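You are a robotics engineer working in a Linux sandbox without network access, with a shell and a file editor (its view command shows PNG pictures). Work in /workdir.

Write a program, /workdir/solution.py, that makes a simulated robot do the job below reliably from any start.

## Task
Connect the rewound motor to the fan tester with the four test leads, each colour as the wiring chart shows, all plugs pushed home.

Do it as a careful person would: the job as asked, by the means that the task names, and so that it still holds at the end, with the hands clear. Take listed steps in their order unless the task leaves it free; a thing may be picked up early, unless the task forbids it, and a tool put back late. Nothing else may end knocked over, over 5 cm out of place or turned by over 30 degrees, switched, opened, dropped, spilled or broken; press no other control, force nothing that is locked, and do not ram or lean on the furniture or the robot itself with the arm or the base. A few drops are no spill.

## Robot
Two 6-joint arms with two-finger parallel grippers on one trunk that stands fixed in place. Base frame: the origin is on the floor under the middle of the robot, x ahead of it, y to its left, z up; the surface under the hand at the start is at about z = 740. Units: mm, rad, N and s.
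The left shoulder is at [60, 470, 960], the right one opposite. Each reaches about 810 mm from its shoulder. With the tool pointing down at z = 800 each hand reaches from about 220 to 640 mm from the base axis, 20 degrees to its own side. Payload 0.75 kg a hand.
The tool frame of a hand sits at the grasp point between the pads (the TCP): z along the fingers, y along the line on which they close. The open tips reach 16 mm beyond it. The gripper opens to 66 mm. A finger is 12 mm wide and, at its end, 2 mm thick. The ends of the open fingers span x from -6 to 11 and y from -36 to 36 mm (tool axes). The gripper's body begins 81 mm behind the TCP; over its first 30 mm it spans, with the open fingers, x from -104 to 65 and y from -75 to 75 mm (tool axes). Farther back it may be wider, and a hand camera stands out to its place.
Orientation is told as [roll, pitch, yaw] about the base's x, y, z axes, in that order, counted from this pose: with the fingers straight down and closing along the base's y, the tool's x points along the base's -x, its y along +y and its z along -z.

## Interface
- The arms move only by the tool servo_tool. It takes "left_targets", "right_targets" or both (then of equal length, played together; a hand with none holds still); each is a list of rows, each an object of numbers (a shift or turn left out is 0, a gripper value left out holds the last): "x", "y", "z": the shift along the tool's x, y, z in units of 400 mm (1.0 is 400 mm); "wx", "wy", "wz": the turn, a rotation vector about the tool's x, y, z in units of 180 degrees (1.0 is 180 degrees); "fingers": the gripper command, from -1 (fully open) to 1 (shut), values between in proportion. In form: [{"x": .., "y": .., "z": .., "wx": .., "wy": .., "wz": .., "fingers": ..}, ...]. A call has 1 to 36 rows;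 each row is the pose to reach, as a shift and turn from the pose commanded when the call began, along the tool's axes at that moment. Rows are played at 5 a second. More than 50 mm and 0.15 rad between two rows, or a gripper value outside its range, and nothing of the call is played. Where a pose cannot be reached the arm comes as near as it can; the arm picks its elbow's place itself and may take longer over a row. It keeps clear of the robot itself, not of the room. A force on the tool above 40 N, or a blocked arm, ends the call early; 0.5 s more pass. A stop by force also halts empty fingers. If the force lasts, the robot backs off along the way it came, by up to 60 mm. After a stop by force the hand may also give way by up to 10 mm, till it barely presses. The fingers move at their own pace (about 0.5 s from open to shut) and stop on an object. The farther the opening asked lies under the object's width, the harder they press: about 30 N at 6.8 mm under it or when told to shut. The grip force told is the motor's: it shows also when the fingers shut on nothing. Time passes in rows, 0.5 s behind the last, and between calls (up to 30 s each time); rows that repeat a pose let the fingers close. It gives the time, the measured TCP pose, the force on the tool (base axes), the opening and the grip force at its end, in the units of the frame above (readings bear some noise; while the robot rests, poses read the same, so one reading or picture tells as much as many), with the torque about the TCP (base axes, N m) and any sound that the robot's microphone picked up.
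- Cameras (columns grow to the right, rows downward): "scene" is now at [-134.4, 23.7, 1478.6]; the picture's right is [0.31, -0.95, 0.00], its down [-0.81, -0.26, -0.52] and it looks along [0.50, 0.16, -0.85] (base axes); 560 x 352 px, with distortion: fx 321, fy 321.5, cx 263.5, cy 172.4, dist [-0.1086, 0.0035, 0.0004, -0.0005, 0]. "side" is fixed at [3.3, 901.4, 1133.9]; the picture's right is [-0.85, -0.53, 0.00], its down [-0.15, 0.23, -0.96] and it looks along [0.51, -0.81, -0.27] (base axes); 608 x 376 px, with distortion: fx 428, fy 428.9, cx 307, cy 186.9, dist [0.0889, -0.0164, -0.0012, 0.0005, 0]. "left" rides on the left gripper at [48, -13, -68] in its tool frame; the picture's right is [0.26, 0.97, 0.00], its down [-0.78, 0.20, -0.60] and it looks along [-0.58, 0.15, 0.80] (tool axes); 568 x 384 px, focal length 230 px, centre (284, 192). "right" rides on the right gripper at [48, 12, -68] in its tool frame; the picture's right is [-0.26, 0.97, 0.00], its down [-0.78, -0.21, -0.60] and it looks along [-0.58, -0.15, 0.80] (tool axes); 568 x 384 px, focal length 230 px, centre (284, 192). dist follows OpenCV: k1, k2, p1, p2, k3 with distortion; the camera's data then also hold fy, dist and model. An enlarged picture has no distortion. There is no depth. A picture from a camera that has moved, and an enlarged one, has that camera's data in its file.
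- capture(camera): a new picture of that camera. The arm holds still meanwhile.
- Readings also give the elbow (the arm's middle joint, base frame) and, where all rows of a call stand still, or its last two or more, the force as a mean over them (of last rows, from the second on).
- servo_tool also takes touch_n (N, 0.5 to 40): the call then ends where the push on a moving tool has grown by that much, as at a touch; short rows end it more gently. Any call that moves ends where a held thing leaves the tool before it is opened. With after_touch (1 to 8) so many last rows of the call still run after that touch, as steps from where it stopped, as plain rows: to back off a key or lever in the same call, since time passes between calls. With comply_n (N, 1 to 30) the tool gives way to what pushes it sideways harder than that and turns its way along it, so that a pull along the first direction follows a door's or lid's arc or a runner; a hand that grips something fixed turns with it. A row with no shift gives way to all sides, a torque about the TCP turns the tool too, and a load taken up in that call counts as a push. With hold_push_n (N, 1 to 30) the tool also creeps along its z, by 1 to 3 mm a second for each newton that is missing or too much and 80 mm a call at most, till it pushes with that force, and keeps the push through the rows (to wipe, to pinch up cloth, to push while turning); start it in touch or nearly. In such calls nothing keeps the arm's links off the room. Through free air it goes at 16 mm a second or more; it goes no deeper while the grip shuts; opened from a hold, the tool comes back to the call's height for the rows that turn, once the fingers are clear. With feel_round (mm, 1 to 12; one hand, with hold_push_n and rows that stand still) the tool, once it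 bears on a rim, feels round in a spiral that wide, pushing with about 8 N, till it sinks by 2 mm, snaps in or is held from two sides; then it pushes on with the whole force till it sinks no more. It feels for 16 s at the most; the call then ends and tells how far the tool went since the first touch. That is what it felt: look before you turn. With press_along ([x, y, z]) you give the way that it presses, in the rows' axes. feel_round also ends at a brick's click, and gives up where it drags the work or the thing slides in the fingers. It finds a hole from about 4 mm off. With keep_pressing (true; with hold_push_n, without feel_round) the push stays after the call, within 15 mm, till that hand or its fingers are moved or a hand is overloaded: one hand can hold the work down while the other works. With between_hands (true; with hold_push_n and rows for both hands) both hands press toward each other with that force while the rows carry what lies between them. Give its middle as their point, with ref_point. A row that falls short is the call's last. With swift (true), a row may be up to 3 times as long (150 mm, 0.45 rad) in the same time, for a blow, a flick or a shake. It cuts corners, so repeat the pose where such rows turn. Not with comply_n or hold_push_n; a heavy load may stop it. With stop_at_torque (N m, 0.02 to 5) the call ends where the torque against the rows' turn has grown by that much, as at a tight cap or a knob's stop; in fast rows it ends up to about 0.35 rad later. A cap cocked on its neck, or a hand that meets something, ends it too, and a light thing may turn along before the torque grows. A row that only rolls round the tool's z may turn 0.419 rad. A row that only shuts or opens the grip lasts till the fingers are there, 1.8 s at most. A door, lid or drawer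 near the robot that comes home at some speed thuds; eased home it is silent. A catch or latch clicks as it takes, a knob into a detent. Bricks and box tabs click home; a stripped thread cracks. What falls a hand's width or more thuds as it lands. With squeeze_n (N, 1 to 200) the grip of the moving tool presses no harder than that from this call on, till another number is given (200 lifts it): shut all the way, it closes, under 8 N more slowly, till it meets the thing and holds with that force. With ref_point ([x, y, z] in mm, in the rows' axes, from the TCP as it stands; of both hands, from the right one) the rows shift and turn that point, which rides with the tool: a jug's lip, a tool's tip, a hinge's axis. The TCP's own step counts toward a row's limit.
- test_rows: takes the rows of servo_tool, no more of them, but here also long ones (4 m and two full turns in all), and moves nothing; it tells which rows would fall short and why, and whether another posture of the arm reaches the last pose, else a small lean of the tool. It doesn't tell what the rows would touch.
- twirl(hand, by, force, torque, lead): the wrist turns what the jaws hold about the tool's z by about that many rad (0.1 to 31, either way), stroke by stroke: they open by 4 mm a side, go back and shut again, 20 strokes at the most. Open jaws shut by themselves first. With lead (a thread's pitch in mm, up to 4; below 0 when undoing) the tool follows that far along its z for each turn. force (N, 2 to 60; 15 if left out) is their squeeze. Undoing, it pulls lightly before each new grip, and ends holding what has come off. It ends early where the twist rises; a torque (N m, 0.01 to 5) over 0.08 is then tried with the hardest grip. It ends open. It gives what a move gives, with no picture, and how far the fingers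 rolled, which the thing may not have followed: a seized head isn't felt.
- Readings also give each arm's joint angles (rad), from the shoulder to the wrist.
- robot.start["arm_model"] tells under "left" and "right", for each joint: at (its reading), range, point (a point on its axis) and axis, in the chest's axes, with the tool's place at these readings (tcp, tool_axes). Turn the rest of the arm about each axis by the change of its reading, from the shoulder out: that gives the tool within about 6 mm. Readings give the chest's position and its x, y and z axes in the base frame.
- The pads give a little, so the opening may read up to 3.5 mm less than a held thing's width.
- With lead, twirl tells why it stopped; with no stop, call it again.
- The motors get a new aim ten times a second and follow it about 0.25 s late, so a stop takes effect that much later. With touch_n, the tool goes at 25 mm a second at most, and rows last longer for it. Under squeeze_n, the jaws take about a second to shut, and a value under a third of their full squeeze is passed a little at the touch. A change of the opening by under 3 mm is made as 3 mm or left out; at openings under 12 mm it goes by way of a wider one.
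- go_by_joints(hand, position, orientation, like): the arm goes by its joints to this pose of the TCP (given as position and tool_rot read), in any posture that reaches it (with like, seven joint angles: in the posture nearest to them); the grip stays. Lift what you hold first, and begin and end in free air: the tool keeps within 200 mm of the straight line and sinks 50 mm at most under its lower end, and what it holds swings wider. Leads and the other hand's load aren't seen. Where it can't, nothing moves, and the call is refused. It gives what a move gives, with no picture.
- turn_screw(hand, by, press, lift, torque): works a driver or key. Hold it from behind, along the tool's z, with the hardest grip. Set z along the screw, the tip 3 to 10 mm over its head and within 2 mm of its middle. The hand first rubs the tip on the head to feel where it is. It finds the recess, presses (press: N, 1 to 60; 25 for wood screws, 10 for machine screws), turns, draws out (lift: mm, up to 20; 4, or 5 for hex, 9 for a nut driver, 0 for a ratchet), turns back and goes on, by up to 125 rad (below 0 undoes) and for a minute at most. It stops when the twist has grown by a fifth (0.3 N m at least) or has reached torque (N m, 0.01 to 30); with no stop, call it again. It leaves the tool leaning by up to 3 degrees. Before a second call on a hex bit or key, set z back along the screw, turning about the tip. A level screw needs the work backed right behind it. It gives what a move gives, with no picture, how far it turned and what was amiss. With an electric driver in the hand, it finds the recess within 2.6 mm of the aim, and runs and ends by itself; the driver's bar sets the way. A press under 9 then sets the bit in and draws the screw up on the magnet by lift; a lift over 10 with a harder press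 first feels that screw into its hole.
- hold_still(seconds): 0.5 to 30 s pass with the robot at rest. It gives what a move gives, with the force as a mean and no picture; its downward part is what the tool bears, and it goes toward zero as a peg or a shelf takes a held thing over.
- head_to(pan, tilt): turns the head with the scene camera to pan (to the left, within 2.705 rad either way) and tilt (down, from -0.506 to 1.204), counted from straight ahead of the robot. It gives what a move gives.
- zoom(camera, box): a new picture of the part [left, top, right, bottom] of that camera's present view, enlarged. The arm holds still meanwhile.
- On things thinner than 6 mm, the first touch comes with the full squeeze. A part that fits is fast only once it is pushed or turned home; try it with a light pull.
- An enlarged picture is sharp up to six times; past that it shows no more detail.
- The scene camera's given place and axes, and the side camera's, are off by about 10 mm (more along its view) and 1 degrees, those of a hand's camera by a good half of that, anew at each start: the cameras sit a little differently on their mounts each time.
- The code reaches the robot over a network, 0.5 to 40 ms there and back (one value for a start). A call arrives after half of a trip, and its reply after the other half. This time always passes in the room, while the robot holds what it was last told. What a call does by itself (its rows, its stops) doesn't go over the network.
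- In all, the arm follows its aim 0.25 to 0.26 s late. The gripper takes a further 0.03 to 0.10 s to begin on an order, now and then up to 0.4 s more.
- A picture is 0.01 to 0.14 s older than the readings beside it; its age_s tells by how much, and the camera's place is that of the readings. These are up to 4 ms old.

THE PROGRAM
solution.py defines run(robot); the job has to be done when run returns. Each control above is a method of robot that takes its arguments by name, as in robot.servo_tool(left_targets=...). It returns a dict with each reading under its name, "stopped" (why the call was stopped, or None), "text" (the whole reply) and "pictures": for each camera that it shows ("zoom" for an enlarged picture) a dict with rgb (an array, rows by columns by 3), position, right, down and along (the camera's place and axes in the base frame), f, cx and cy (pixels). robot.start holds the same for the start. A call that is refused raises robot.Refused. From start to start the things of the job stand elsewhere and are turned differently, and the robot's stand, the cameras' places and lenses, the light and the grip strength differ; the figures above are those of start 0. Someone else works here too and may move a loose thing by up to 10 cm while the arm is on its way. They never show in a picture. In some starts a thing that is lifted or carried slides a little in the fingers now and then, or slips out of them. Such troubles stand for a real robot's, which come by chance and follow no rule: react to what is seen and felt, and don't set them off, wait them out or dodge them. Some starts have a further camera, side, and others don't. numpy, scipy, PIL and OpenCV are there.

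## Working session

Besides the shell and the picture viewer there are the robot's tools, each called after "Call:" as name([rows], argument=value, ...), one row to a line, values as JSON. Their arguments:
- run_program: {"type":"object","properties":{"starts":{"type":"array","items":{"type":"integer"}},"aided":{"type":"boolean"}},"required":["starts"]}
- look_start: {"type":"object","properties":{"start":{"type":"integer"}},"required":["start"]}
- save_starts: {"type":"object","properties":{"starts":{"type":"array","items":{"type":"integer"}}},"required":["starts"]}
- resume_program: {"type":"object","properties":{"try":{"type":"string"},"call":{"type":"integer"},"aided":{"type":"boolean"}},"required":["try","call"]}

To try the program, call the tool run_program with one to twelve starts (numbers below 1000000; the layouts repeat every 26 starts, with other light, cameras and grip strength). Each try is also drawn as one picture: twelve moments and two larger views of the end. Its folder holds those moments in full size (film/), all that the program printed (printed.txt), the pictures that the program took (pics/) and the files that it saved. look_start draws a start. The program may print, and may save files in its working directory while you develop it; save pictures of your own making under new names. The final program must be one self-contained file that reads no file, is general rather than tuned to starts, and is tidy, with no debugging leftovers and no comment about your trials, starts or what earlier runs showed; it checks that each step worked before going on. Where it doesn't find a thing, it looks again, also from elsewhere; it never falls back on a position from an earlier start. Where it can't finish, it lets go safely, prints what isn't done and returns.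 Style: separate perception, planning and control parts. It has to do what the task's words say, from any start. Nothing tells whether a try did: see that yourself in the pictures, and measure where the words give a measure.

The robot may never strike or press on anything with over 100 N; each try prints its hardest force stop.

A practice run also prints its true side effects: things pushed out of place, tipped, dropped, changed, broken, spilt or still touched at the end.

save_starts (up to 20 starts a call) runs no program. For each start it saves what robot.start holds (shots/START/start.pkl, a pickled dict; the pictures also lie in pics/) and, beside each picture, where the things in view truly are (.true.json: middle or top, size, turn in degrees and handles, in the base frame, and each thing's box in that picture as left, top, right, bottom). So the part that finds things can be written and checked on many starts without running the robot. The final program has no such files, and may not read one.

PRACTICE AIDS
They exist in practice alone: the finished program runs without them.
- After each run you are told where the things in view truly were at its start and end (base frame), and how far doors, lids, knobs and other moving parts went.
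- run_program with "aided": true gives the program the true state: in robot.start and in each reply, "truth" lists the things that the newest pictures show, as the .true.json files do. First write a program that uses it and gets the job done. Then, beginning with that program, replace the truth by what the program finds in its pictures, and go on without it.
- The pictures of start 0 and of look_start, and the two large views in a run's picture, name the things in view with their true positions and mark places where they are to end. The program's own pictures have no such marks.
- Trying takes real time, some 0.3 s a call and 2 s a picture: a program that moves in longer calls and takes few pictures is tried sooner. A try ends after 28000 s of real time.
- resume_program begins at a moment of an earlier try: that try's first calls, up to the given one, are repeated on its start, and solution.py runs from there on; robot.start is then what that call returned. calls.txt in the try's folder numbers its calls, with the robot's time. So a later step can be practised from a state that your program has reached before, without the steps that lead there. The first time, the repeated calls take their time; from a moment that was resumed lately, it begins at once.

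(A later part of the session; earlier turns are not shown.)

```bash
cd /workdir/dev; cat src/a_head.py src/b_view.py src/c_plug.py
```

```text
"""Connect the rewound motor to the fan tester with the four test leads.

The head camera finds the two socket panels and the plugs and reads the wiring chart. Each plug
is then taken from the bench by a tilted hand, lined up with its socket by that hand's camera,
pushed home and checked. Units: mm, rad, N. Poses are in the base frame unless told otherwise.
"""
import itertools
from dataclasses import dataclass, field, replace

import cv2
import numpy as np
from scipy import ndimage
from scipy.spatial.transform import Rotation

# =================================================================================================
# Geometry and the shapes of things
# =================================================================================================

DEG = np.pi / 180
BENCH_Z = 740.0
SIDES = ("left", "right")
COLOURS = ("black", "blue", "yellow", "red")

# A plug's frame: origin in the middle of its square body, x toward the pin, z up.
BODY_LENGTH, BODY_WIDTH, PIN_LENGTH, SLEEVE_LENGTH = 30.0, 13.0, 14.0, 10.0
PIN_TIP = BODY_LENGTH / 2 + PIN_LENGTH
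PLUG_Z = BENCH_Z + BODY_WIDTH / 2
PROUD_DEPTH = 10.0  # about so far the pin is in when a plug has not snapped home

# A panel's frame: origin on its face amid the sockets, x into the panel, y to the left, z up.
SOCKET_Y = np.array([69.0, 23.0, -23.0, -69.0])
SOCKET_Z = BENCH_Z + 48.5
RING_RADIUS, HOLE_RADIUS = 10.55, 2.15
SIGHT_BIAS = (-1.6, 0.0, 1.3)  # where a held pin truly is, from where the hand's camera puts it

# The instruments behind their panels, as blocks: from x, to x, half width, height over the bench.
INSTRUMENT_BLOCKS = {"motor": ((0, 30, 100, 86), (30, 145, 100, 130)), "tester": ((0, 130, 105, 150),)}

# The motor's sockets sit in a thin block, which stands free behind the leftmost of them.
BLOCK_THICKNESS, FREE_SOCKET = 25.0, ("motor", 0)

FINGER_END, WIDE_OPEN = 16.0, 66.0
TOOL_DOWN = np.diag([-1.0, 1.0, -1.0])


def unit(vector):
    vector = np.asarray(vector, float)
    return vector / np.maximum(np.linalg.norm(vector, axis=-1, keepdims=True), 1e-9)


def wrapped(angle):
    return (angle + np.pi) % (2 * np.pi) - np.pi


def ramp(value, low, high):
    return np.clip((value - low) / (high - low), 0.0, 1.0)


def grid(*axes):
    """All combinations of the axes' values, one to a row."""
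    return np.stack(np.meshgrid(*axes, indexing="ij"), -1).reshape(-1, len(axes)).astype(float)


def turn(axes, *angles):
    """The rotation by these angles about the named axes, each carried along by those before."""
    return Rotation.from_euler(axes.upper(), angles if len(angles) > 1 else angles[0]).as_matrix()


class Pose:
    """A rigid placement. pose @ pose chains two of them, pose @ points carries points."""

    def __init__(self, position=(0, 0, 0), axes=None):
        self.position = np.array(position, float)
        self.axes = np.eye(3) if axes is None else np.array(axes, float)

    def __matmul__(self, other):
        if isinstance(other, Pose):
            return Pose(self @ other.position, self.axes @ other.axes)
        return np.asarray(other, float) @ self.axes.T + self.position

    @property
    def inverse(self):
        return Pose(-self.position @ self.axes, self.axes.T)

    @property
    def heading(self):
        return np.arctan2(self.axes[1, 0], self.axes[0, 0])

    def shifted(self, shift):
        """This pose, moved along the axes that it is given in."""
        return Pose(self.position + shift, self.axes)

    def stepped(self, step):
        """This pose, moved by a shift and a rotation vector in its own axes."""
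        return self @ Pose(step[:3], Rotation.from_rotvec(step[3:]).as_matrix())

    def step_to(self, other):
        gap = self.inverse @ other
        return np.r_[gap.position, Rotation.from_matrix(gap.axes).as_rotvec()]


def level_pose(x, y, z, heading):
    return Pose((x, y, z), turn("z", heading))


def finger_corners(sign, opening, length=60.0):
    """Corners of one finger in the tool frame: of its end first, then of a cut this far behind."""
    corners = []
    for back in (0.0, length):
        inner, outer = opening / 2 + 0.09 * back, opening / 2 + 1.4 + 0.442 * back
        near, far = 5.06 + 0.217 * back, -5.06 - 0.316 * back
        corners += [(x, sign * y, FINGER_END - back)
                    for x, y in ((near, inner), (far, inner), (far, outer), (near, outer))]
    return np.array(corners)


def rounded_body(radius=1.5):
    """Points on the eight rounded corners of a plug's body."""
    half = np.array([BODY_LENGTH, BODY_WIDTH, BODY_WIDTH]) / 2 - radius
    octant = unit(grid(*[range(4)] * 3)[1:]) * radius + half
    return (grid(*[(-1, 1)] * 3)[:, None] * octant).reshape(-1, 3)


def turned_part(*cuts):
    """Points on circles about the x axis, each given as (x, radius)."""
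    angle = np.linspace(0, 2 * np.pi, 24, endpoint=False)
    return np.array([(x, r * np.cos(a), r * np.sin(a)) for x, r in cuts for a in angle])


PLUG_BODY = rounded_body()
PLUG_PIN = turned_part((BODY_LENGTH / 2, 2.0), (PIN_TIP - 2, 2.0), (PIN_TIP, 0.5))
PLUG_SLEEVE = turned_part((-BODY_LENGTH / 2, 4.2), (-BODY_LENGTH / 2 - SLEEVE_LENGTH, 3.0))
PLUG_CORD = turned_part((-BODY_LENGTH / 2 - SLEEVE_LENGTH + 1, 3.0), (-45, 8.0))


# =================================================================================================
# Perception: pictures and outline fitting
# =================================================================================================

class View:
    """A picture with its camera's pose (x right, y down, z along the view)."""

    def __init__(self, picture, camera=None, tool=None, opening=None):
        self.rgb = np.asarray(picture["rgb"], np.float32)
        axes = np.stack([picture["right"], picture["down"], picture["along"]], 1)
        self.camera = camera or Pose(picture["position"], Rotation.from_matrix(axes).as_matrix())
        self.focal = np.array([picture["f"], picture.get("fy") or picture["f"]])
        self.centre = np.array([picture["cx"], picture["cy"]]) - 0.5
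        self.bulge = 0.0 if picture.get("dist") is None else picture["dist"][0]
        self.size = np.array(self.rgb.shape[1::-1])
        self.tool = tool
        self.clear = np.ones(self.rgb.shape[:2], np.float32)
        if opening is not None:
            for sign in (1, -1):
                self.hide(tool @ finger_corners(sign, opening, 72.0), 0.3)

    def project(self, points):
        local = self.camera.inverse @ points
        flat = local[..., :2] / np.maximum(local[..., 2:], 1.0)
        if self.bulge:
            flat = flat * (1 + self.bulge * np.minimum((flat ** 2).sum(-1, keepdims=True), 2.0))
        return flat * self.focal + self.centre

    def rays(self, pixels):
        flat = (np.asarray(pixels, float) - self.centre) / self.focal
        return np.concatenate([flat, np.ones_like(flat[..., :1])], -1) @ self.camera.axes.T

    def on_plane(self, pixels, plane, axis):
        """Where the pixels' rays meet the plane across this axis of a pose, in that pose's frame."""
        origin, rays = plane.inverse @ self.camera.position, self.rays(pixels) @ plane.axes
        return origin - rays * (origin[axis] / rays[..., axis:axis + 1])

    def scale_at(self, point):
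        """Pixels to a millimetre at this point."""
        return self.focal[0] / max((self.camera.inverse @ point)[2], 1.0)

    def silhouette(self, points, margin=0.0):
        """Mask of the convex shape spanned by the points, grown by a margin in mm."""
        mask = np.zeros(self.clear.shape, np.uint8)
        hull = np.round(cv2.convexHull(self.project(points).astype(np.float32)) * 8).astype(np.int32)
        cv2.fillConvexPoly(mask, hull, 1, shift=3)
        if margin:
            width = 2 * round(margin * self.scale_at(points.mean(0))) + 1
            cv2.polylines(mask, [hull], True, 1, min(width, 99), shift=3)
        return mask.astype(np.float32)

    def hide(self, points, margin):
        """Mark what the convex shape covers as not to be relied on."""
        self.clear *= 1 - self.silhouette(points, margin)

    def warp(self, image, points):
        """The image at a two-dimensional array of points; 0 outside the picture."""
        return sample(image, self.project(points))


def sample(image, pixels):
    """The image between its pixels, at an array of places of any shape; 0 outside."""
    places = np.asarray(pixels, np.float32).reshape(-1, 2)
    count = len(places)
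    places = np.pad(places, ((0, -count % 512), (0, 0))).reshape(-1, 512, 2)
    if not count:
        return np.zeros(np.shape(pixels)[:-1] + image.shape[2:], np.float32)
    values = cv2.remap(image, np.clip(places, -1e4, 1e4), None, cv2.INTER_LINEAR)
    return values.reshape((-1,) + image.shape[2:])[:count].reshape(np.shape(pixels)[:-1] + image.shape[2:])


def blurred(image, sigma):
    return cv2.GaussianBlur(image, (0, 0), sigma)


@dataclass
class Edges:
    """Points of a model's outline in one view; the image falls off along their normals."""
    view: View
    image: np.ndarray
    points: np.ndarray
    normals: np.ndarray
    least_step: float


def outline_normals(view, pose, points, tangents, outward):
    """Unit normals, in the picture, of an outline with these tangents and outward directions."""
    here = view.project(pose @ points)
    along = unit(view.project(pose @ (points + 0.01 * tangents)) - here)
    normals = along[:, ::-1] * (1, -1)
    side = ((view.project(pose @ (points + 0.01 * outward)) - here) * normals).sum(1)
    return normals * np.sign(side)[:, None]


def convex_outline(view, pose, cloud, spacing):
    """Evenly spread points of a convex shape's outline, with their normals in the picture."""
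    pixels = view.project(pose @ cloud)
    order = cv2.convexHull(pixels.astype(np.float32), returnPoints=False)[:, 0]
    order = np.r_[order, order[0]]
    sides = np.diff(pixels[order], axis=0)
    run = np.r_[0, np.cumsum(np.linalg.norm(sides, axis=1))]
    at = np.arange(0, run[-1], max(spacing * view.scale_at(pose.position), 1.5))
    points = np.stack([np.interp(at, run, cloud[order, axis]) for axis in range(3)], 1)
    normals = unit(sides[np.searchsorted(run, at, "right") - 1])[:, ::-1] * (1, -1)
    side = ((view.project(pose @ points) - pixels.mean(0)) * normals).sum(1)
    return points, normals * np.sign(side)[:, None]


def search_edges(edges, pose, reach):
    """For each outline point the sharpest fall of the image within reach (mm) along its normal.

    Returns the pixels found, whether each point can be seen, and whether it showed an edge.
    """
    view = edges.view
    half = max(2.5, reach * view.scale_at(pose @ edges.points.mean(0)))
    offsets = np.arange(-np.ceil(half) - 2, np.ceil(half) + 2.1, 0.5)
    start = view.project(pose @ edges.points)
    lines = start[:, None] + offsets[:, None] * edges.normals[:, None]
    across = edges.normals[:, None, ::-1] * (1, -1)
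    profile = sum(sample(edges.image, lines + k * across) for k in (-1, 0, 1)) / 3
    usable = ndimage.minimum_filter1d(sample(view.clear, lines), 7, axis=1) > 0.9
    fall = -ndimage.gaussian_filter1d(profile, 1.8, axis=1, order=1, mode="nearest") * 6
    fall = np.where(usable, fall, 0.0)
    best = (fall * (1 - 0.3 * (offsets / half) ** 2))[:, 3:-3].argmax(1) + 3
    rows = np.arange(len(best))
    before, peak, after = (fall[rows, best + k] for k in (-1, 0, 1))
    between = np.clip((before - after) / np.minimum(2 * (before - 2 * peak + after), -1e-9), -1, 1)
    found = start + (offsets[best] + 0.5 * between)[:, None] * edges.normals
    good = (peak > edges.least_step) & usable[rows, best - 1] & usable[rows, best + 1]
    return found, usable[:, len(offsets) // 2], good


@dataclass
class Fit:
    """A fitted pose, the share of the visible outline that agrees with it, and how much did."""
    pose: Pose
    share: float
    count: int


def fit_outline(outline, guess, spread, reaches, prior=None, tolerance=0.35):
    """Move a model till its outline lies on the pictures' edges.

    outline(pose) gives a list of Edges. spread is the doubt (mm, rad) in the prior pose along its
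    own axes. The search narrows through the reaches (mm); tolerance (mm) is what counts as agreeing.
    """
    pose, prior, stiffness = guess, prior or guess, 1 / np.asarray(spread, float)
    visible, agreeing = 0, 0
    for reach in reaches:
        matches, visible = [], 0
        for edges in outline(pose):
            if len(edges.points):
                found, seen, good = search_edges(edges, pose, reach)
                visible += (seen | good).sum()
                scale = edges.view.scale_at(pose @ edges.points.mean(0))
                matches.append((edges.view, edges.points[good], found[good], edges.normals[good] / scale))
        if sum(len(match[1]) for match in matches) < 6:
            return Fit(pose, 0.0, 0)

        def misses(trial):
            return np.concatenate([((view.project(trial @ points) - found) * normals).sum(1)
                                   for view, points, found, normals in matches])

        for narrowing in (1.0, 0.5, 0.25, 0.15):
            miss = misses(pose)
            slopes = np.stack([misses(pose.stepped(s)) - miss for s in np.eye(6) * 1e-4], 1) / 1e-4
            width = max(reach * narrowing, 0.4 * tolerance)
            weight = 1 / (1 + (miss / width) ** 2) / (width + tolerance)
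            step = np.linalg.lstsq(np.r_[slopes * weight[:, None], np.diag(stiffness)],
                                   np.r_[-miss * weight, pose.step_to(prior) * stiffness], rcond=None)[0]
            pose = pose.stepped(step)
        agreeing = int((np.abs(misses(pose)) < tolerance).sum())
    return Fit(pose, agreeing / max(visible, 1), agreeing)


def calibrate_hand_camera(picture, tool, opening):
    """The hand camera's true pose in the tool frame, from the outline of the open fingers."""
    view = View(picture)
    stated = tool.inverse @ view.camera
    darkness = -blurred(view.rgb.max(2), 0.7)
    points, tangents, outward = [], [], []
    for sign in (1, -1):
        corners = finger_corners(sign, opening, 1.0)
        for first, second, length, count, out in ((3, 7, 32, 14, (1, sign, 0)), (1, 5, 50, 14, (-1, 0, 0)),
                                                  (0, 1, 1, 6, (0, 0, 1))):
            run = (corners[second] - corners[first]) * length
            points += [corners[first] + run * part for part in np.linspace(0.12, 0.9, count)]
            tangents += [unit(run)] * count
            outward += [out] * count
    points, tangents, outward = np.array(points), np.array(tangents), np.array(outward, float)

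    def outline(pose):
        return [Edges(view, darkness, points, outline_normals(view, pose, points, tangents, outward), 10.0)]

    fit = fit_outline(outline, tool, (6, 6, 6, 0.012, 0.012, 0.012), (12, 8, 4, 2, 1, 1), tolerance=0.2)
    return fit.pose.inverse @ tool @ stated, fit.share


# =================================================================================================
# Perception: plugs
# =================================================================================================

# Weights of red, green and blue that make each plug stand out from wood, shadow and panels.
CONTRAST = {"black": (-2, 0, 1), "red": (1, -2, 0), "yellow": (0, 1, -2), "blue": (-1.3, 0, 1)}


def wood_colour(view):
    """The bench top's colour in this view, by which all other colours are judged."""
    rgb = view.rgb[::3, ::3][view.clear[::3, ::3] > 0] + 4
    warm, cool = np.log(rgb[:, 0] / rgb[:, 1]), np.log(rgb[:, 2] / rgb[:, 1])
    woody = (warm > 0.08) & (warm < 0.55) & (cool < -0.08) & (cool > -0.6) & (rgb[:, 1] > 45)
    return np.median(rgb[woody], 0) if woody.sum() > 200 else np.array([140.0, 108.0, 82.0])


def colour_mask(view, colour):
    """From 0 to 1: how surely each pixel shows a plug of this colour, or "wood"."""
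    logs = np.log(blurred(view.rgb, 0.8) + 4) - np.log(wood_colour(view))
    red, blue, light = logs[..., 0] - logs[..., 1], logs[..., 2] - logs[..., 1], logs[..., 1]
    factors = {
        "red": [(red, 0.3, 0.6), (logs[..., 0], -0.9, -0.6)],
        "yellow": [(blue, -0.3, -0.6), (red, 0.45, 0.25), (light, -0.9, -0.6)],
        "blue": [(blue, 0.4, 0.65), (red, -0.25, -0.45)],
        "black": [(blue - red, 0.05, 0.2), (light, -0.2, -0.55), (blue - red, 1.1, 0.8)],
        "wood": [(np.hypot(red, blue), 0.3, 0.2), (light, -1.1, -0.8)],
    }[colour]
    return (np.prod([ramp(*factor) for factor in factors], 0) * view.clear).astype(np.float32)


def plug_match(view, mask, places, headings):
    """How well a plug lying at each of the places with each of the headings explains the mask."""
    sight = places.mean(0) - view.camera.position
    smear = sight[:2] / abs(sight[2]) * BODY_WIDTH / 2
    body = grid(np.linspace(-13, 13, 7), (-5, 0, 5))
    sleeve, pin = grid((-19, -22, -25), (0,)), grid((22, 26), (0,))
    cord = grid((-34, -42), np.arange(-9, 10, 3))
    scores = np.empty((len(places), len(headings)))
    for index, heading in enumerate(headings):
        axes = turn("z", heading)[:, :2]
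        ahead, aside = np.abs(smear @ axes[:2]) + (BODY_LENGTH / 2 + 2.5, BODY_WIDTH / 2 + 2.5)
        border = np.r_[grid(np.linspace(-12, 12, 5), (-aside, aside)), grid((ahead,), (-5, 5))]

        def seen(pattern):
            return view.warp(mask, places[:, None] + pattern @ axes.T)

        tail = seen(cord).reshape(len(places), 2, -1).max(2).mean(1)
        scores[:, index] = (seen(body).mean(1) - seen(border).mean(1)
                            + 0.15 * (seen(sleeve).mean(1) + tail) - 0.1 * seen(pin).mean(1))
    return scores


def align_plug(view, mask, guess, reach, swing):
    """The level pose within a reach and a swing of a guess that best explains the mask: (score, pose)."""
    place, heading = guess.position, guess.heading
    for shifts, turns in ((np.arange(-reach, reach + 1, 3.0), np.arange(-swing, swing + 1, 12.0)),
                          (np.arange(-3, 3.1, 1.0), np.arange(-10, 11, 2.5))):
        near, headings = place + grid(shifts, shifts, (0,)), heading + turns * DEG
        scores = ndimage.uniform_filter1d(plug_match(view, mask, near, headings), 3, axis=1, mode="nearest")
        at, angle = np.unravel_index(scores.argmax(), scores.shape)
        place, heading = near[at], headings[angle]
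    return scores.max(), level_pose(*place, wrapped(heading))


def find_plugs(view, colour, centre, extent):
    """Plugs of this colour on the bench within the extent about a centre, as (score, pose)."""
    mask, wood = colour_mask(view, colour), colour_mask(view, "wood")
    xs, ys = (np.arange(c - e, c + e, 1.5) for c, e in zip(centre, extent))
    places = grid(xs, ys, (PLUG_Z,)).reshape(len(xs), len(ys), 3)
    top = view.warp(mask, places)
    blobs = (blurred(top, 3.0) - blurred(top, 10.0)) * (blurred(view.warp(wood, places), 12.0) > 0.2)
    peaks = np.argwhere((blobs == ndimage.maximum_filter(blobs, 17)) & (blobs > 0.3))
    plugs = []
    for peak in sorted(map(tuple, peaks), key=lambda at: -blobs[at])[:14]:
        score, pose = align_plug(view, mask, Pose(places[peak]), 9, 180)
        whole = view.warp(view.clear, pose @ grid((-22, 0, 18), (-7, 7), (0,))).min() > 0.9
        flanks = view.warp(wood, pose @ grid(np.arange(-15, 16, 5), (-22, -17, 17, 22), (0,)))
        if whole and flanks.mean() > 0.3:
            plugs.append((score, pose))
    return best_apart(plugs)


def best_apart(plugs, least_score=0.7):
    """The scored plugs that are good enough, best first, without repeats."""
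    kept = []
    for score, pose in sorted(plugs, key=lambda plug: -plug[0]):
        if score > least_score and all(np.linalg.norm(pose.position - p.position) > 40 for _, p in kept):
            kept.append((score, pose))
    return kept


def fit_plug(view, colour, guess, spread, reaches):
    """Fit a plug's body and cable sleeve to a close view."""
    image = blurred(view.rgb @ np.float32(CONTRAST[colour]), 0.8)

    def outline(pose):
        edges = []
        for part, others in ((PLUG_BODY, (PLUG_PIN, PLUG_SLEEVE, PLUG_CORD)), (PLUG_SLEEVE, (PLUG_BODY, PLUG_CORD))):
            points, normals = convex_outline(view, pose, part, 0.5)
            covered = sum(view.silhouette(pose @ other, 0.5) for other in others)
            free = sample(covered, view.project(pose @ points)) < 0.1
            edges.append(Edges(view, image, points[free], normals[free], 12.0))
        return edges

    return fit_outline(outline, guess, spread, reaches)


def best_fit(fits):
    """The best of the fits; those after a very good one are not worked out."""
    tried = []
    for fit in fits:
        tried.append(fit)
        if fit.share > 0.85 and fit.count > 45:
            break
    return max(tried, key=lambda fit: fit.count * fit.share)


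def fit_lying_plug(view, colour, guess, spread):
    """Fit a plug that lies within about 15 mm of a guess."""
    _, aligned = align_plug(view, colour_mask(view, colour), guess, 15, 12)
    starts = [aligned, guess] + [aligned @ Pose(shift) for shift in grid((0, -5, 5), (0, -4, 4), (0,))[1:]]
    return best_fit(fit_plug(view, colour, start, spread, (4, 2, 1, 1)) for start in starts)


def lies_reversed(view, colour, plug):
    """Whether a fitted plug's outline fits clearly better with its sleeve at the other end."""
    forward, backward = (fit_plug(view, colour, pose, (2, 2, 2, 0.02, 0.02, 0.02), (1, 1))
                         for pose in (plug, plug @ Pose(axes=turn("z", np.pi))))
    log("direction", forward.count, forward.share, backward.count, backward.share)  #DBG
    return backward.share > forward.share + 0.08 and backward.count > 1.1 * forward.count


def fit_held_plug(view, colour, held):
    """Fit the plug between the fingers, allowing for a slide. Poses are in the tool frame."""
    slides = [(0, 0, 0), (-5, 0, 0), (5, 0, 0), (0, -3, 0), (0, 3, 0), (0, 0, -0.2), (0, 0, 0.2), (10, 0, 0), (-10, 0, 0)]
    best = best_fit(fit_plug(view, colour, view.tool @ held.stepped((ahead, 0, up, 0, pitch, 0)),
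                             (3, 0.3, 3, 0.005, 0.04, 0.005), (2.5, 1.5, 1, 1)) for ahead, up, pitch in slides)
    return Fit(view.tool.inverse @ best.pose, best.share, best.count)


def hide_plug(view, pose):
    for part in (PLUG_BODY, PLUG_PIN, PLUG_SLEEVE):
        view.hide(pose @ part, 0.5)
```

```bash
cd /workdir/dev; cat src/d_panel.py src/e_chart.py src/h_kin.py
```

```text
# =================================================================================================
# Perception: socket panels
# =================================================================================================

@dataclass
class Panel:
    """An instrument's socket panel: its pose, its print, and the colours plugged in, by socket.

    proud holds the sockets whose plugs have not snapped home yet.
    """
    name: str
    pose: Pose
    pattern: np.ndarray
    words: np.ndarray
    plugs: dict = field(default_factory=dict)
    proud: set = field(default_factory=set)


def facing(face, socket, roll, gap, above=0.0):
    """The pose of a plug that points at a socket with its tip this gap before a panel's face."""
    return face @ Pose((-PIN_TIP - gap, SOCKET_Y[socket], above), turn("x", roll))


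def hide_standing_plugs(view, face, sockets):
    for socket in sockets:
        view.hide(face @ grid((-44, 0), SOCKET_Y[socket] + np.array((-8, 8)), (-8, 8)), 0.5)


def shows_plug(view, face, socket, colour):
    """Whether a plug of this colour stands in the socket."""
    top = facing(face, socket, 0.0, -PIN_LENGTH) @ grid(np.arange(-12, 13, 3), (-3, 0, 3), (BODY_WIDTH / 2,))
    log("inspect", colour, view.warp(colour_mask(view, colour), top).mean())  #DBG
    return view.warp(colour_mask(view, colour), top).mean() > 0.3


def circle(radius, count):
    """Points of a circle on a panel's face, about its origin."""
    angle = np.linspace(0, 2 * np.pi, count, endpoint=False)
    return radius * np.stack([0 * angle, np.cos(angle), np.sin(angle)], 1)


def find_socket_rows(view, centre, extent):
    """Rows of four sockets (dark holes amid even, light rings) near a place, as (score, pose)."""
    light = np.log(blurred(view.rgb[..., 0], 0.7) + 4)
    xs, ys = (np.arange(c - e, c + e, 1.0) for c, e in zip(centre, extent))
    places = grid(xs, ys, (SOCKET_Z,)).reshape(len(xs), len(ys), 3)
    ring = np.stack([view.warp(light, places + point) for point in circle(6.5, 10)])
    holes = np.clip(2 * ring.min(0) - ring.max(0) - view.warp(light, places), 0, 0.5)
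    holes = ndimage.maximum_filter(holes * (view.warp(view.clear, places) > 0.9), 3)
    headings = np.arange(-50, 50.1, 1.0) * DEG
    scores = np.zeros((len(headings),) + holes.shape, np.float32)
    for score, heading in zip(scores, headings):
        for y in SOCKET_Y:
            shift = np.array([[1, 0, -y * np.cos(heading)], [0, 1, y * np.sin(heading)]])
            score += cv2.warpAffine(holes, shift, holes.shape[::-1]) / 2
    scores, rows = ndimage.uniform_filter(scores, 3), []
    for _ in range(2):
        angle, i, j = np.unravel_index(scores.argmax(), scores.shape)
        rows.append((scores[angle, i, j], level_pose(*places[i, j], headings[angle])))
        scores[:, np.linalg.norm(places - places[i, j], axis=2) < 170] = 0
    return best_apart(rows, 0.8)


def face_points(ys, zs):
    """Points of a panel's face as the rows and columns of a picture taken from the front."""
    return np.stack(np.broadcast_arrays(0.0, ys[None, ::-1], zs[::-1, None]), -1)


def face_pattern(view, pose, margin=(0, 0)):
    """The print about the sockets, 1 mm a pixel and freed of shading, and where it can be seen."""
    aside, up = margin
    pixels = view.project(pose @ face_points(np.arange(-95.0 - aside, 96 + aside), np.arange(-15.0 - up, 33 + up)))
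    seen = (sample(view.clear, pixels) > 0.9).astype(np.float32)
    light = np.sqrt(sample(view.rgb[..., 0], pixels)) * seen
    fine, coarse = (blurred(light, sigma) / (blurred(seen, sigma) + 1e-3) for sigma in (1.2, 5.0))
    return (fine - coarse) * seen, seen


def match_face(view, panel, guess, reach):
    """Where a panel's print shows within reach (aside, up) of a guess: (correlation, pose)."""
    pattern, weight = panel.pattern.copy(), np.ones_like(panel.pattern)
    for socket in panel.plugs:
        column = int(95 - SOCKET_Y[socket])
        pattern[22:, column - 16:column + 17] = weight[22:, column - 16:column + 17] = 0

    def best_at(depth, roll):
        pose = guess.shifted(depth * (guess.position - view.camera.position)) @ Pose(axes=turn("x", roll * DEG))
        image, seen = face_pattern(view, pose, reach)
        product, shown, power = (cv2.matchTemplate(first, second, cv2.TM_CCORR) for first, second in (
            (image, pattern), (seen, pattern ** 2), (image ** 2, weight)))
        scores = product / np.sqrt(np.maximum(shown, 0.5 * (pattern ** 2).sum()) * np.maximum(power, 1.0))
        row, column = np.unravel_index(scores.argmax(), scores.shape)
        return scores.max(), pose @ Pose((0, reach[0] - column, reach[1] - row)), depth, roll

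    best = (0.0, guess, 0.0, 0.0)
    for depths, rolls in ((np.arange(-0.15, 0.16, 0.05), np.arange(-12, 13, 4)), ((-0.02, 0, 0.02), (-1.5, 0, 1.5))):
        best = max((best_at(*trial) for trial in grid(depths, rolls) + best[2:]), key=lambda match: match[0])
    return best[:2]


def fit_sockets(views, guess, spread, reaches, prior=None):
    """Fit a panel's pose to its rings and holes, in views taken from one camera pose."""
    lights = [blurred(view.rgb[..., 0], 0.7) for view in views]

    def outline(pose):
        edges = []
        for radius, count, sign, step in ((RING_RADIUS, 48, 1, 5.0), (HOLE_RADIUS, 20, -1, 20.0)):
            outward = np.tile(circle(1.0, count), (4, 1))
            points = radius * outward + np.repeat(grid((0,), SOCKET_Y, (0,)), count, 0)
            for view, light in zip(views, lights):
                normals = outline_normals(view, pose, points, np.cross((1, 0, 0), outward), outward)
                edges.append(Edges(view, sign * light, points, normals, step))
        return edges

    return fit_outline(outline, guess, spread, reaches, prior)


def stood_on_bench(view, face):
    """The upright pose, at the sockets' known height, that shows them where this pose does."""
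    ends = view.on_plane(view.project(face @ grid((0,), SOCKET_Y[::3], (0,))), Pose((0, 0, SOCKET_Z)), 2)
    across = ends[0] - ends[1]
    return level_pose(*ends.mean(0)[:2], SOCKET_Z, np.arctan2(-across[0], across[1]))


def fit_upright(view, guess):
    """Fit the pose of a panel that stands on the bench to a view from afar."""
    return stood_on_bench(view, fit_sockets([view], guess, (3, 3, 0.3, 0.003, 0.003, 0.05), (2, 1, 1)).pose)


def describe_panel(view, face):
    """The panel at this pose. The motor's is dark and the tester's light."""
    ring, ground = (np.median(view.warp(view.rgb[..., 1], face @ circle(radius, 12) + face.axes[:, 1] * 23))
                    for radius in (6.5, 15.0))
    name = "motor" if ground < 0.5 * ring else "tester"
    return Panel(name, face, face_pattern(view, face)[0], socket_words(view, face))

# =================================================================================================
# Perception: the wiring chart
# =================================================================================================

def ink_colour(passed):
    """The name of an ink that lets this share of the paper's red, green and blue through."""
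    red, green, blue = passed
    if max(passed) - min(passed) < 0.15:
        return "black"
    return "blue" if blue > red else "yellow" if green - blue > red - green else "red"


def find_chart_bars(view, middle):
    """The chart's coloured bars about an upright plane through a point, or None.

    Returns each colour's left and right end in that plane, which need not be the board's own.
    """
    plane = Pose(middle) @ face_points(np.arange(-560.0, 561), np.arange(-200.0, 261))
    image = blurred(view.warp(view.rgb, plane), 0.8)
    paper = cv2.morphologyEx(image, cv2.MORPH_CLOSE, np.ones((45, 1))) + 1
    passed = image / paper
    ink = (passed.min(2) < 0.68) & (paper.min(2) > 0.6 * paper.max(2)) & (paper.min(2) > 60)
    labels, _ = ndimage.label(ndimage.binary_opening(ink, np.ones((5, 21))))
    bars = {colour: [] for colour in COLOURS}
    for index, (_, span) in enumerate(ndimage.find_objects(labels), 1):
        if 130 < span.stop - span.start < 300:
            rows, columns = np.nonzero(labels == index)
            line = np.polyfit(columns, rows, 1)
            if np.std(rows - np.polyval(line, columns)) < 4.5:
                ends = [plane[0, x] - (0, 0, np.polyval(line, x)) for x in (span.start, span.stop - 1)]
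                bars[ink_colour(np.median(passed[rows, columns], 0))].append(np.array(ends))

    def unevenness(stack):
        steps = np.diff(sorted(stack, key=lambda bar: bar[0, 2]), axis=0)
        return np.abs(steps - steps.mean(0)).max()

    stack = min(itertools.product(*bars.values()), key=unevenness, default=None)
    return dict(zip(COLOURS, stack)) if stack and unevenness(stack) < 12 else None


def word_shape(patch):
    """The word amid a patch, brought to a standard place and size."""
    ink = np.abs(patch - np.median(np.r_[patch[0], patch[-1], patch[:, 0], patch[:, -1]]))
    strength = np.percentile(ink, 97) + 1e-3
    labels, _ = ndimage.label(ink > 0.45 * strength)
    rim = np.r_[labels[0], labels[-1], labels[:, 0], labels[:, -1], 0]
    rows, columns = np.nonzero(~np.isin(labels, rim))
    if len(rows) < 20:
        return np.zeros(48 * 24)
    places = grid(np.linspace(-2.1, 2.1, 48), np.linspace(-2.0, 2.0, 24))
    places = places * (columns.std(), rows.std()) + (columns.mean(), rows.mean())
    shape = blurred(sample(ink.astype(np.float32), places).reshape(48, 24), 1.0).ravel()
    return unit(shape - shape.mean())


def chart_words(view, bars, end):
    """The shapes of the words at the left (0) or right (1) ends of the bars, in COLOURS' order."""
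    rows = sorted(COLOURS, key=lambda colour: -bars[colour][0, 2])
    ends = view.project(np.concatenate([bars[colour] for colour in rows]))
    to_picture = cv2.findHomography(grid(range(4), (0, 1)), ends)[0]
    box = grid(np.linspace(-0.345, 0.345, 48), np.linspace(-0.195, 0.195, 86)).reshape(48, 86, 2)
    boxes = [box + (rows.index(colour), 1.235 if end else -0.235) for colour in COLOURS]
    return np.array([word_shape(sample(view.rgb[..., 1], cv2.perspectiveTransform(box, to_picture)))
                     for box in boxes])


def socket_words(view, pose):
    """The shapes of the words printed above a panel's sockets."""
    patch = face_points(np.arange(-22, 22, 0.4), np.arange(11, 32, 0.4))
    return np.array([word_shape(view.warp(view.rgb[..., 1], pose @ (patch + (0, y, 0)))) for y in SOCKET_Y])


def match_words(on_chart, on_panel):
    """Each colour's socket by the likeness of the words, or None if that is in doubt."""
    likeness = on_chart @ on_panel.T
    ranked = sorted((likeness[range(4), order].sum(), order) for order in itertools.permutations(range(4)))
    (second, _), (best, order) = ranked[-2:]
    return dict(zip(COLOURS, order)) if best > 2.2 and best - second > 0.15 else None

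# =================================================================================================
# Planning: the arms' kinematics
# =================================================================================================

SHOULDERS = {"left": np.array([60.0, 470.0, 960.0]), "right": np.array([60.0, -470.0, 960.0])}
UPPER_ARM, FOREARM, HAND_LENGTH = 305.8, 300.0, 200.0
JOINT_SLACK = np.array([0.008, 0.028, 0.02, 0.022, 0.012, 0.03])
JOINT_STIFFNESS = np.array([60e3, 250e3, 270e3, 25e3, 70e3, 10e3])


def joint_angles(side, pose):
    """Waist, upper arm's lean, elbow, forearm roll, wrist bend and wrist roll for a tool pose.

    Where the wrist lies out of reach, the arm is told as stretched toward it.
    """
    x, y, z = pose.position - HAND_LENGTH * pose.axes[:, 2] - SHOULDERS[side]
    span, waist, slope = np.linalg.norm((x, y, z)), np.arctan2(y, x), np.arctan2(np.hypot(x, y), z)
    raised, dropped = (np.arccos(np.clip((a * a + span * span - b * b) / (2 * a * span), -1, 1))
                       for a, b in ((UPPER_ARM, FOREARM), (FOREARM, UPPER_ARM)))
    hand = turn("zy", waist, slope + dropped).T @ pose.axes
    return np.array([waist, slope - raised, raised + dropped, np.arctan2(hand[1, 2], hand[0, 2]),
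                     np.arccos(np.clip(hand[2, 2], -1, 1)), np.arctan2(hand[2, 1], -hand[2, 0])])


def arm_frames(side, joints):
    """The poses of elbow, wrist and tool at these joint angles."""
    waist, lean, elbow, *hand = joints
    upper = Pose(SHOULDERS[side], turn("zy", waist, lean)) @ Pose((0, 0, UPPER_ARM), turn("y", elbow))
    wrist = upper @ Pose((0, 0, FOREARM), turn("zyz", *hand))
    return upper, wrist, wrist @ Pose((0, 0, HAND_LENGTH))


def jacobian(side, pose):
    """How the tool's position and its turn about the base's axes change with each joint."""
    joints = joint_angles(side, pose)
    here = arm_frames(side, joints)[2]
    steps = np.array([here.step_to(arm_frames(side, joints + nudge)[2]) for nudge in np.eye(6) * 1e-5]) / 1e-5
    return np.r_[here.axes @ steps.T[:3], here.axes @ steps.T[3:]]
```

```bash
cd /workdir/dev; cat src/i_plan.py src/m_arm.py
```

```text
# =================================================================================================
# Planning: grasps, approaches and routes
# =================================================================================================

TILTS = np.array([20, 25, 30, 15, 35]) * DEG
ROLLS = np.arange(-40, 41, 5) * DEG
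SKEWS = np.array([0, -15, 15, -30, 30]) * DEG
SOCKET_OPENING = 24.0
LAYOVER_COST = 25.0
CORD_HANDLE = 36.0


@dataclass
class Box:
    """An obstacle, by its lowest and highest corner in a pose's frame."""
    pose: Pose
    low: tuple
    high: tuple

    @property
    def corners(self):
        return self.pose @ grid(*zip(self.low, self.high))

    def distance(self, points):
        """How near the points come; below 0 if one is inside."""
        local = self.pose.inverse @ points
        beyond = np.maximum(self.low - local, local - self.high)
        return (np.linalg.norm(np.maximum(beyond, 0), axis=-1) + np.minimum(beyond.max(-1), 0)).min()


ROBOT_DECK = Box(Pose(), (-400, -700, 0), (172, 700, 833))


def obstacles(panels, but=None):
    """The robot's deck, the instruments and the plugs in them, but for one given as (instrument, socket)."""
    boxes, foot = [ROBOT_DECK], BENCH_Z - SOCKET_Z
    for panel in panels:
        boxes += [Box(panel.pose, (near, -half, foot), (far, half, foot + top))
                  for near, far, half, top in INSTRUMENT_BLOCKS[panel.name]]
        boxes += [Box(panel.pose, (-42, SOCKET_Y[k] - 7, -7), (0, SOCKET_Y[k] + 7, 7))
                  for k in panel.plugs if (panel.name, k) != but]
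    return boxes


def block(low, high):
    """Points that fill a box, about 14 mm apart."""
    return grid(*[np.linspace(a, b, int((b - a) / 14) + 2) for a, b in zip(low, high)])


def hand_points(side):
    """Points that fill the fingers, and the rest of a hand with its cameras, in the tool frame."""
    fingers = [finger_corners(sign, SOCKET_OPENING, back) for sign in (1, -1) for back in range(15, 100, 14)]
    camera = Pose((48, -13 if side == "left" else 13, -68), turn("y", -37 * DEG))
    body = [block((-36, -76, -112), (36, 76, -81)), block((-104, -24, -140), (65, 24, -94)),
            block((-32, -32, -225), (32, 32, -112)), camera @ block((-22, -26, -28), (22, 26, 2))]
    return np.concatenate(fingers), np.concatenate(body)


HAND_POINTS = {side: hand_points(side) for side in SIDES}


def clearance(side, tool, boxes):
    """How far the hand and forearm keep from the boxes and from what lies on the bench.

    The fingers, which the camera guides, count as farther off than they are.
    """
    elbow, wrist, _ = arm_frames(side, joint_angles(side, tool))
    forearm = np.linspace(wrist.position, elbow.position, 12)
    fingers, body = (tool @ points for points in HAND_POINTS[side])
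    return min(body[:, 2].min() - BENCH_Z - 6,
               *(min(box.distance(fingers) + 6, box.distance(body), box.distance(forearm) - 35) for box in boxes))


def strain(side, tool):
    """0 for a pose well within the arm's joint ranges, rising to infinity at their ends."""
    waist, lean, elbow, forearm_roll, bend, wrist_roll = joint_angles(side, tool)
    room = np.array([elbow - 0.33, 1.39 - lean, 2.8 - elbow, bend - 0.15, 2.15 - bend,
                     2.4 - abs(forearm_roll), 2.98 - abs(wrist_roll), 1.9 - abs(waist)])
    return np.inf if room.min() < 0 else (ramp(room, 0.3, 0) ** 2).sum() * 3


def risk(side, tools, boxes):
    """The cost of working at these tool poses: infinite if one can't be reached or collides."""
    cost = max(strain(side, tool) for tool in tools)
    if cost == np.inf:
        return cost
    gap = min(clearance(side, tool, boxes) for tool in tools)
    return np.inf if gap < 5 else cost + 8 * ramp(gap, 26, 5) ** 2


def cheapest(options):
    """Of the (cost, choice) pairs the one with the least cost; (infinity, None) if there is none."""
    return min(options, key=lambda option: option[0], default=(np.inf, None))


@dataclass
class Grasp:
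    """How a hand takes a lying plug: leaning back over the cable (tilt), aside (roll), and askew.

    The fingertips come down this far back from the body's middle. A grasp that is towing serves
    only to draw the plug out of a tight place.
    """
    side: str
    tilt: float
    roll: float = 0.0
    skew: float = 0.0
    back: float = 0.0
    towing: bool = False

    @property
    def opening(self):
        return 23.0 + 16 * abs(np.sin(self.skew)) + 10 * abs(np.sin(self.roll))

    def tool(self, plug, above=0.0):
        """The tool's pose with the open fingers astride the plug, or this far above that."""
        tips = (-1.0 - self.back, 0, above - 3.0 + self.opening / 2 * abs(np.sin(self.roll)))
        lean = turn("zxy", self.skew, self.roll, -self.tilt) @ TOOL_DOWN
        return plug @ Pose(tips, lean) @ Pose((0, 0, -FINGER_END))

    def standoff(self, plug):
        """The tool's pose for a first look at the plug."""
        return self.tool(plug, 15.0) @ Pose((0, 0, -110))

    @property
    def held(self):
        """The plug's pose in the tool frame once the fingers have closed and squared it up."""
        return replace(self, roll=0.0, skew=np.pi * round(self.skew / np.pi)).tool(Pose()).inverse


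def lookout(side, face, socket, roll):
    """The pose of a held plug from which the hand's camera sees past it to the row of sockets."""
    return facing(face, socket, roll, 40.0, 95.0).shifted(face.axes[:, 1] * (22 if side == "left" else -22))


def towed(plug):
    """Where a plug is towed to: back along its cord, and toward the robot."""
    place = plug @ Pose((-30, 0, 0))
    return place.shifted((-min(100, place.position[0] - 290), 0, 0))


def pinch_tool(plug, above, ahead=0.0):
    """The tool's pose with one fingertip behind a standing plug and the other behind the socket's block.

    The hand comes from the upper left, where a corner of the plug's body stands out beside its sleeve.
    """
    middle = Pose(((BLOCK_THICKNESS + 4) / 2 + ahead, 0, 0), turn("xz", -45 * DEG, -90 * DEG) @ TOOL_DOWN)
    return plug @ middle @ Pose((0, 0, -FINGER_END - 3.5 - above))


def plan_insertion(side, held, face, socket, boxes):
    """The best roll about the pin for bringing a plug so held into a socket: (cost, roll).

    The farther the line of the push passes from the shoulder, the less hard the arm can push.
    """
    lever = abs((face.inverse @ SHOULDERS[side])[1] - SOCKET_Y[socket])
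    options = []
    for roll in sorted(ROLLS, key=abs):
        cost = (roll / (30 * DEG)) ** 2 + (max(lever - 400, 0) / 55) ** 2
        if cost < cheapest(options)[0]:
            plugs = [facing(face, socket, roll, gap) for gap in (-PIN_LENGTH - 2, 15)]
            plugs.append(lookout(side, face, socket, roll))
            options.append((cost + risk(side, [plug @ held.inverse for plug in plugs], boxes), roll))
    return cheapest(options)


def plan_grasp(plain, plug, boxes):
    """The best way to take a lying plug by rolling and skewing a plain grasp: (cost, grasp)."""
    options = []
    for cost, roll, skew in sorted(((roll / (20 * DEG)) ** 2 + (skew / (14 * DEG)) ** 2, roll, skew)
                                   for roll, skew in grid(ROLLS, SKEWS)):
        if cost < cheapest(options)[0]:
            grasp = replace(plain, roll=roll, skew=plain.skew + skew)
            tools = [grasp.tool(plug), grasp.tool(plug, 30), grasp.tool(plug, 60), grasp.standoff(plug)]
            tools += [grasp.tool(towed(plug))] * grasp.towing
            options.append((cost + risk(grasp.side, tools, boxes), grasp))
    return cheapest(options)


def plan_connection(plug, face, socket, boxes, failed=()):
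    """The best grasp with which a lying plug can be brought into a socket: (cost, grasp).

    A grasp from which the plug has to be laid down again on its way costs LAYOVER_COST more.
    """
    options = []
    for tilt, side in itertools.product(TILTS, SIDES):
        cost = ((tilt - TILTS[0]) / (8 * DEG)) ** 2 + 4 * sum((g.side, g.tilt) == (side, tilt) for g in failed)
        cost += min(plan_insertion(side, Grasp(side, tilt).held, face, socket, boxes)[0], LAYOVER_COST)
        if cost < cheapest(options)[0]:
            grasp_cost, grasp = plan_grasp(Grasp(side, tilt), plug, boxes)
            options.append((cost + grasp_cost, grasp))
    return cheapest(options)


def plan_tow(plug, boxes, failed=()):
    """The best grasp, of the body or the cord and from either end, for towing a plug: (cost, grasp)."""
    options = []
    for back, tilt, skew, side in itertools.product((CORD_HANDLE, 0), np.array([15, 35, 0]) * DEG, (0, np.pi), SIDES):
        cost = (back == 0) + 4 * sum((g.side, g.tilt, g.back) == (side, tilt, back) for g in failed)
        if cost < cheapest(options)[0]:
            grasp_cost, grasp = plan_grasp(Grasp(side, tilt, 0.0, skew, back, True), plug, boxes)
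            options.append((cost + grasp_cost, grasp))
    return cheapest(options)


def plan_regrasp(face, socket, boxes, failed=()):
    """The best grasp of a plug that stands in a socket, with the hand's roll about it: (cost, grasp)."""
    options = []
    for tilt, side in itertools.product(TILTS, SIDES):
        cost, roll = plan_insertion(side, Grasp(side, tilt).held, face, socket, boxes)
        cost += ((tilt - TILTS[0]) / (8 * DEG)) ** 2 + 3 * sum(g.side == side for g in failed)
        options.append((cost, Grasp(side, tilt, roll)))
    return cheapest(options)


def plan_layover(side, held, face, socket, boxes, clutter):
    """A place to lay a held plug, from where it can go to its socket; None if there is none.

    clutter(plug) tells from 0 to 1 how much already lies about a place.
    """
    near = facing(face, socket, 0.0, 110.0).position
    places = [level_pose(x, y, PLUG_Z, heading * DEG)
              for x, y, heading in grid(np.arange(270, 460, 25), np.arange(-250, 451, 25), (0, -45, 45, -90, 90))]
    places.sort(key=lambda plug: np.linalg.norm(plug.position - near) + 40 * abs(plug.heading) + 900 * clutter(plug))
    for plug in places:
        tools = [plug.shifted((0, 0, above)) @ held.inverse for above in (0, 50)]
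        if risk(side, tools, boxes) < 2 and plan_connection(plug, face, socket, boxes)[0] < 10:
            return plug
    return None


def joint_path(side, poses):
    """Tool poses at short steps while the joints go evenly from each of these poses to the next."""
    path = []
    for first, second in itertools.pairwise(joint_angles(side, pose) for pose in poses):
        count = int(np.abs(second - first) @ (16, 14, 10, 7, 8, 6)) + 1
        path += [arm_frames(side, joints)[2] for joints in np.linspace(first, second, count + 1)[1:]]
    return path


def plan_route(side, start, goal, boxes):
    """Tool poses that lead to a goal round the boxes, by the least detour up and toward the robot."""
    wanted = min(45.0, *(clearance(side, pose, boxes) - 2 for pose in (start, goal)))
    floor = min(start.position[2], goal.position[2], BENCH_Z + 100) - 5
    detours = grid((0, 60, 130), (0, 60, 130), (0, 60, 120))
    routes = []
    for rise, descent, back in sorted(detours, key=lambda detour: detour @ (1, 1, 1.2)):
        vias = [start.shifted((0, 0, rise)), goal.shifted((0, 0, descent))]
        if back:
            middle = joint_path(side, vias)
            vias.insert(1, middle[len(middle) // 2].shifted((-back, 0, 0)))
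        if all(strain(side, via) < np.inf or via.position.tolist() == end.position.tolist()
               for via, end in zip(vias, (start, start, goal) if back else (start, goal))):
            path = joint_path(side, [start, *vias, goal])
            lack = max(max(wanted - clearance(side, pose, boxes), floor - pose.position[2]) for pose in path)
            routes.append((lack, path))
            if lack <= 0:
                break
    return cheapest(routes)[1]

# =================================================================================================
# Control: cameras and arms
# =================================================================================================

class Setback(Exception):
    """A step did not work out."""


class Listener:
    """Passes calls on to the robot, and counts the snaps of plugs that its microphone hears."""

    def __init__(self, robot):
        self.robot, self.start, self.snaps = robot, robot.start, 0

    def __getattr__(self, control):
        def call(**arguments):
            try:
                reply = getattr(self.robot, control)(**arguments)
            except self.robot.Refused as refusal:
                raise Setback(f"{control} was refused: {refusal}") from refusal
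            self.snaps += any(line.startswith("heard") and "snap" in line for line in reply["text"].splitlines())
            trace(control, reply)  #DBG
            return reply
        return call


def cube(centre, half):
    return centre + grid(*[(-half, half)] * 3)


def zoom_on(robot, name, present, points):
    """An enlarged picture of the part of a camera's present view that holds the points."""
    pixels = np.clip(present.project(points), 0, present.size)
    low, high = pixels.min(0), pixels.max(0)
    extent = present.size * np.clip(((high - low) / present.size).max(), 1 / 6, 1.0)
    corner = np.clip((low + high - extent) / 2, 0, present.size - extent)
    return robot.zoom(camera=name, box=[int(v) for v in np.r_[corner, corner + extent]])["pictures"]["zoom"]


class Head:
    """The head with the scene camera."""

    def __init__(self, robot):
        self.robot, self.angles, self.present = robot, None, None

    def aim(self, pan, tilt):
        if self.angles != (pan, tilt):
            self.robot.head_to(pan=pan, tilt=tilt)
            self.angles, self.present = (pan, tilt), View(self.robot.capture(camera="scene")["pictures"]["scene"])

    def look(self, points):
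        """A view enlarged about the points."""
        return View(zoom_on(self.robot, "scene", self.present, points))


class Arm:
    """One arm with its gripper and camera. Every move is counted from the measured pose.

    The hand is truly turned a few degrees from its reading; twist holds that turn as last seen.
    """

    def __init__(self, robot, side):
        self.robot, self.side, self.twist = robot, side, Pose()
        self.read(robot.start)
        self.lens = robot.start["pictures"][side]
        self.mount = self.stated_mount = self.reading.inverse @ View(self.lens).camera

    @property
    def pose(self):
        return self.reading @ self.twist

    def read(self, reply):
        axes = Rotation.from_euler("xyz", reply[f"{self.side}_tool_rot"]).as_matrix() @ TOOL_DOWN
        self.reading = Pose(reply[f"{self.side}_position"], axes)
        self.opening = reply[f"{self.side}_grip_width"]
        self.force = np.array(reply[f"{self.side}_contact_force"], float)

    def calibrate(self):
        """Find where the hand's camera truly sits, from the open fingers. Tells if that worked."""
        picture = self.robot.capture(camera=self.side)["pictures"][self.side]
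        mount, share = calibrate_hand_camera(picture, View(picture).camera @ self.stated_mount.inverse, self.opening)
        log("calibrate", self.side, share)  #DBG
        if share > 0.8:
            self.mount = mount
        return share > 0.8

    def true_up(self, seen, axes):
        """Correct the twist so that a thing seen at this pose gets its known axes; returns its pose."""
        relative = self.pose.inverse @ seen
        self.twist = Pose(axes=self.reading.axes.T @ axes @ relative.axes.T)
        return self.pose @ relative

    def look(self, points=None):
        """A view from the hand's camera: all of it, or enlarged about the points."""
        if points is None:
            picture = self.robot.capture(camera=self.side)["pictures"][self.side]
        else:
            picture = zoom_on(self.robot, self.side, View(self.lens, self.pose @ self.mount), points)
        self.reading = View(picture).camera @ self.stated_mount.inverse
        return View(picture, self.pose @ self.mount, self.pose, self.opening)

    def play(self, poses, opening=None, stride=40.0, **options):
        """Pass through the poses in rows no longer than the stride. Returns why it stopped, or None."""
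        poses = [pose @ self.twist.inverse for pose in poses]
        while poses:
            rows, last = [], self.reading
            while poses and len(rows) < 36:
                step = last.step_to(poses[0])
                parts = np.ceil(max(np.linalg.norm(step[:3]) / stride, np.linalg.norm(step[3:]) / 0.13))
                last = last.stepped(step / parts) if parts > 1 else poses.pop(0)
                row = self.reading.step_to(last) / np.repeat((400, np.pi), 3)
                rows.append(dict(zip(("x", "y", "z", "wx", "wy", "wz"), row.tolist())))
                if opening is not None:
                    rows[-1]["fingers"] = float(np.clip(1 - opening / 33, -1, 1))
            reply = self.robot.servo_tool(**{f"{self.side}_targets": rows}, **options)
            self.read(reply)
            if reply["stopped"] or (poses and np.linalg.norm(self.reading.step_to(last)[:3]) > 60):
                return reply["stopped"] or "the arm fell short"
        return None

    def go(self, *poses, **options):
        """Pass through the poses in free air."""
        stopped = self.play(poses, **options)
        if stopped:
            raise Setback(f"the {self.side} arm was stopped: {stopped}")

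    def settle(self, goal, tolerance, tries=3):
        """Go to a near pose, and nudge the soft joints on till the readings agree with it."""
        for _ in range(tries):
            step = self.pose.step_to(goal)
            if np.linalg.norm(step[:3]) < tolerance and np.linalg.norm(step[3:]) < 0.02:
                break
            self.go(goal, stride=15.0)

    def grip(self, opening):
        return self.play([self.pose] * 4, opening)

    def edge_to(self, goal, onward):
        """Go to a near pose so that every joint comes in from the side that a move onward needs.

        The joints' friction then holds them all back alike each time, and they go on without slack.
        """
        joints = joint_angles(self.side, goal @ self.twist.inverse)
        lead = wrapped(joint_angles(self.side, goal.shifted(4 * onward) @ self.twist.inverse) - joints)
        run_up = lead + np.where(lead < 0, -1, 1) * JOINT_SLACK
        self.go(*[arm_frames(self.side, joints - part * run_up)[2] @ self.twist for part in (1, 1, 0.5, 0.15, 0)])


class Push:
    """A push along a line from the hand's present pose.

    The joints are soft, so their aims are set ahead by as much as the wanted force bends them.
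    """

    def __init__(self, arm, direction, point):
        self.arm, self.direction, self.start = arm, direction, arm.reading
        self.point = arm.reading.inverse @ point
        self.aim = joint_angles(arm.side, arm.reading)

    @property
    def travel(self):
        return (self.arm.reading @ self.point - self.start @ self.point) @ self.direction

    def apply(self, force, travel, swing=(0, 0, 0)):
        """Push with this force from so far along the line, turned by a rotation vector about the point.

        Returns why the arm was stopped, or None.
        """
        arm, pivot = self.arm, Pose(self.start @ self.point)
        place = (pivot.stepped(np.r_[travel * self.direction, swing]) @ pivot.inverse) @ self.start
        wrench = force * np.r_[self.direction, np.cross(arm.reading.axes @ self.point, self.direction)]
        aim = joint_angles(arm.side, place) + jacobian(arm.side, arm.reading).T @ wrench / JOINT_STIFFNESS
        turns, self.aim = wrapped(aim - self.aim), aim
        return arm.play([arm_frames(arm.side, joint_angles(arm.side, arm.reading) + turns)[2] @ arm.twist])
```

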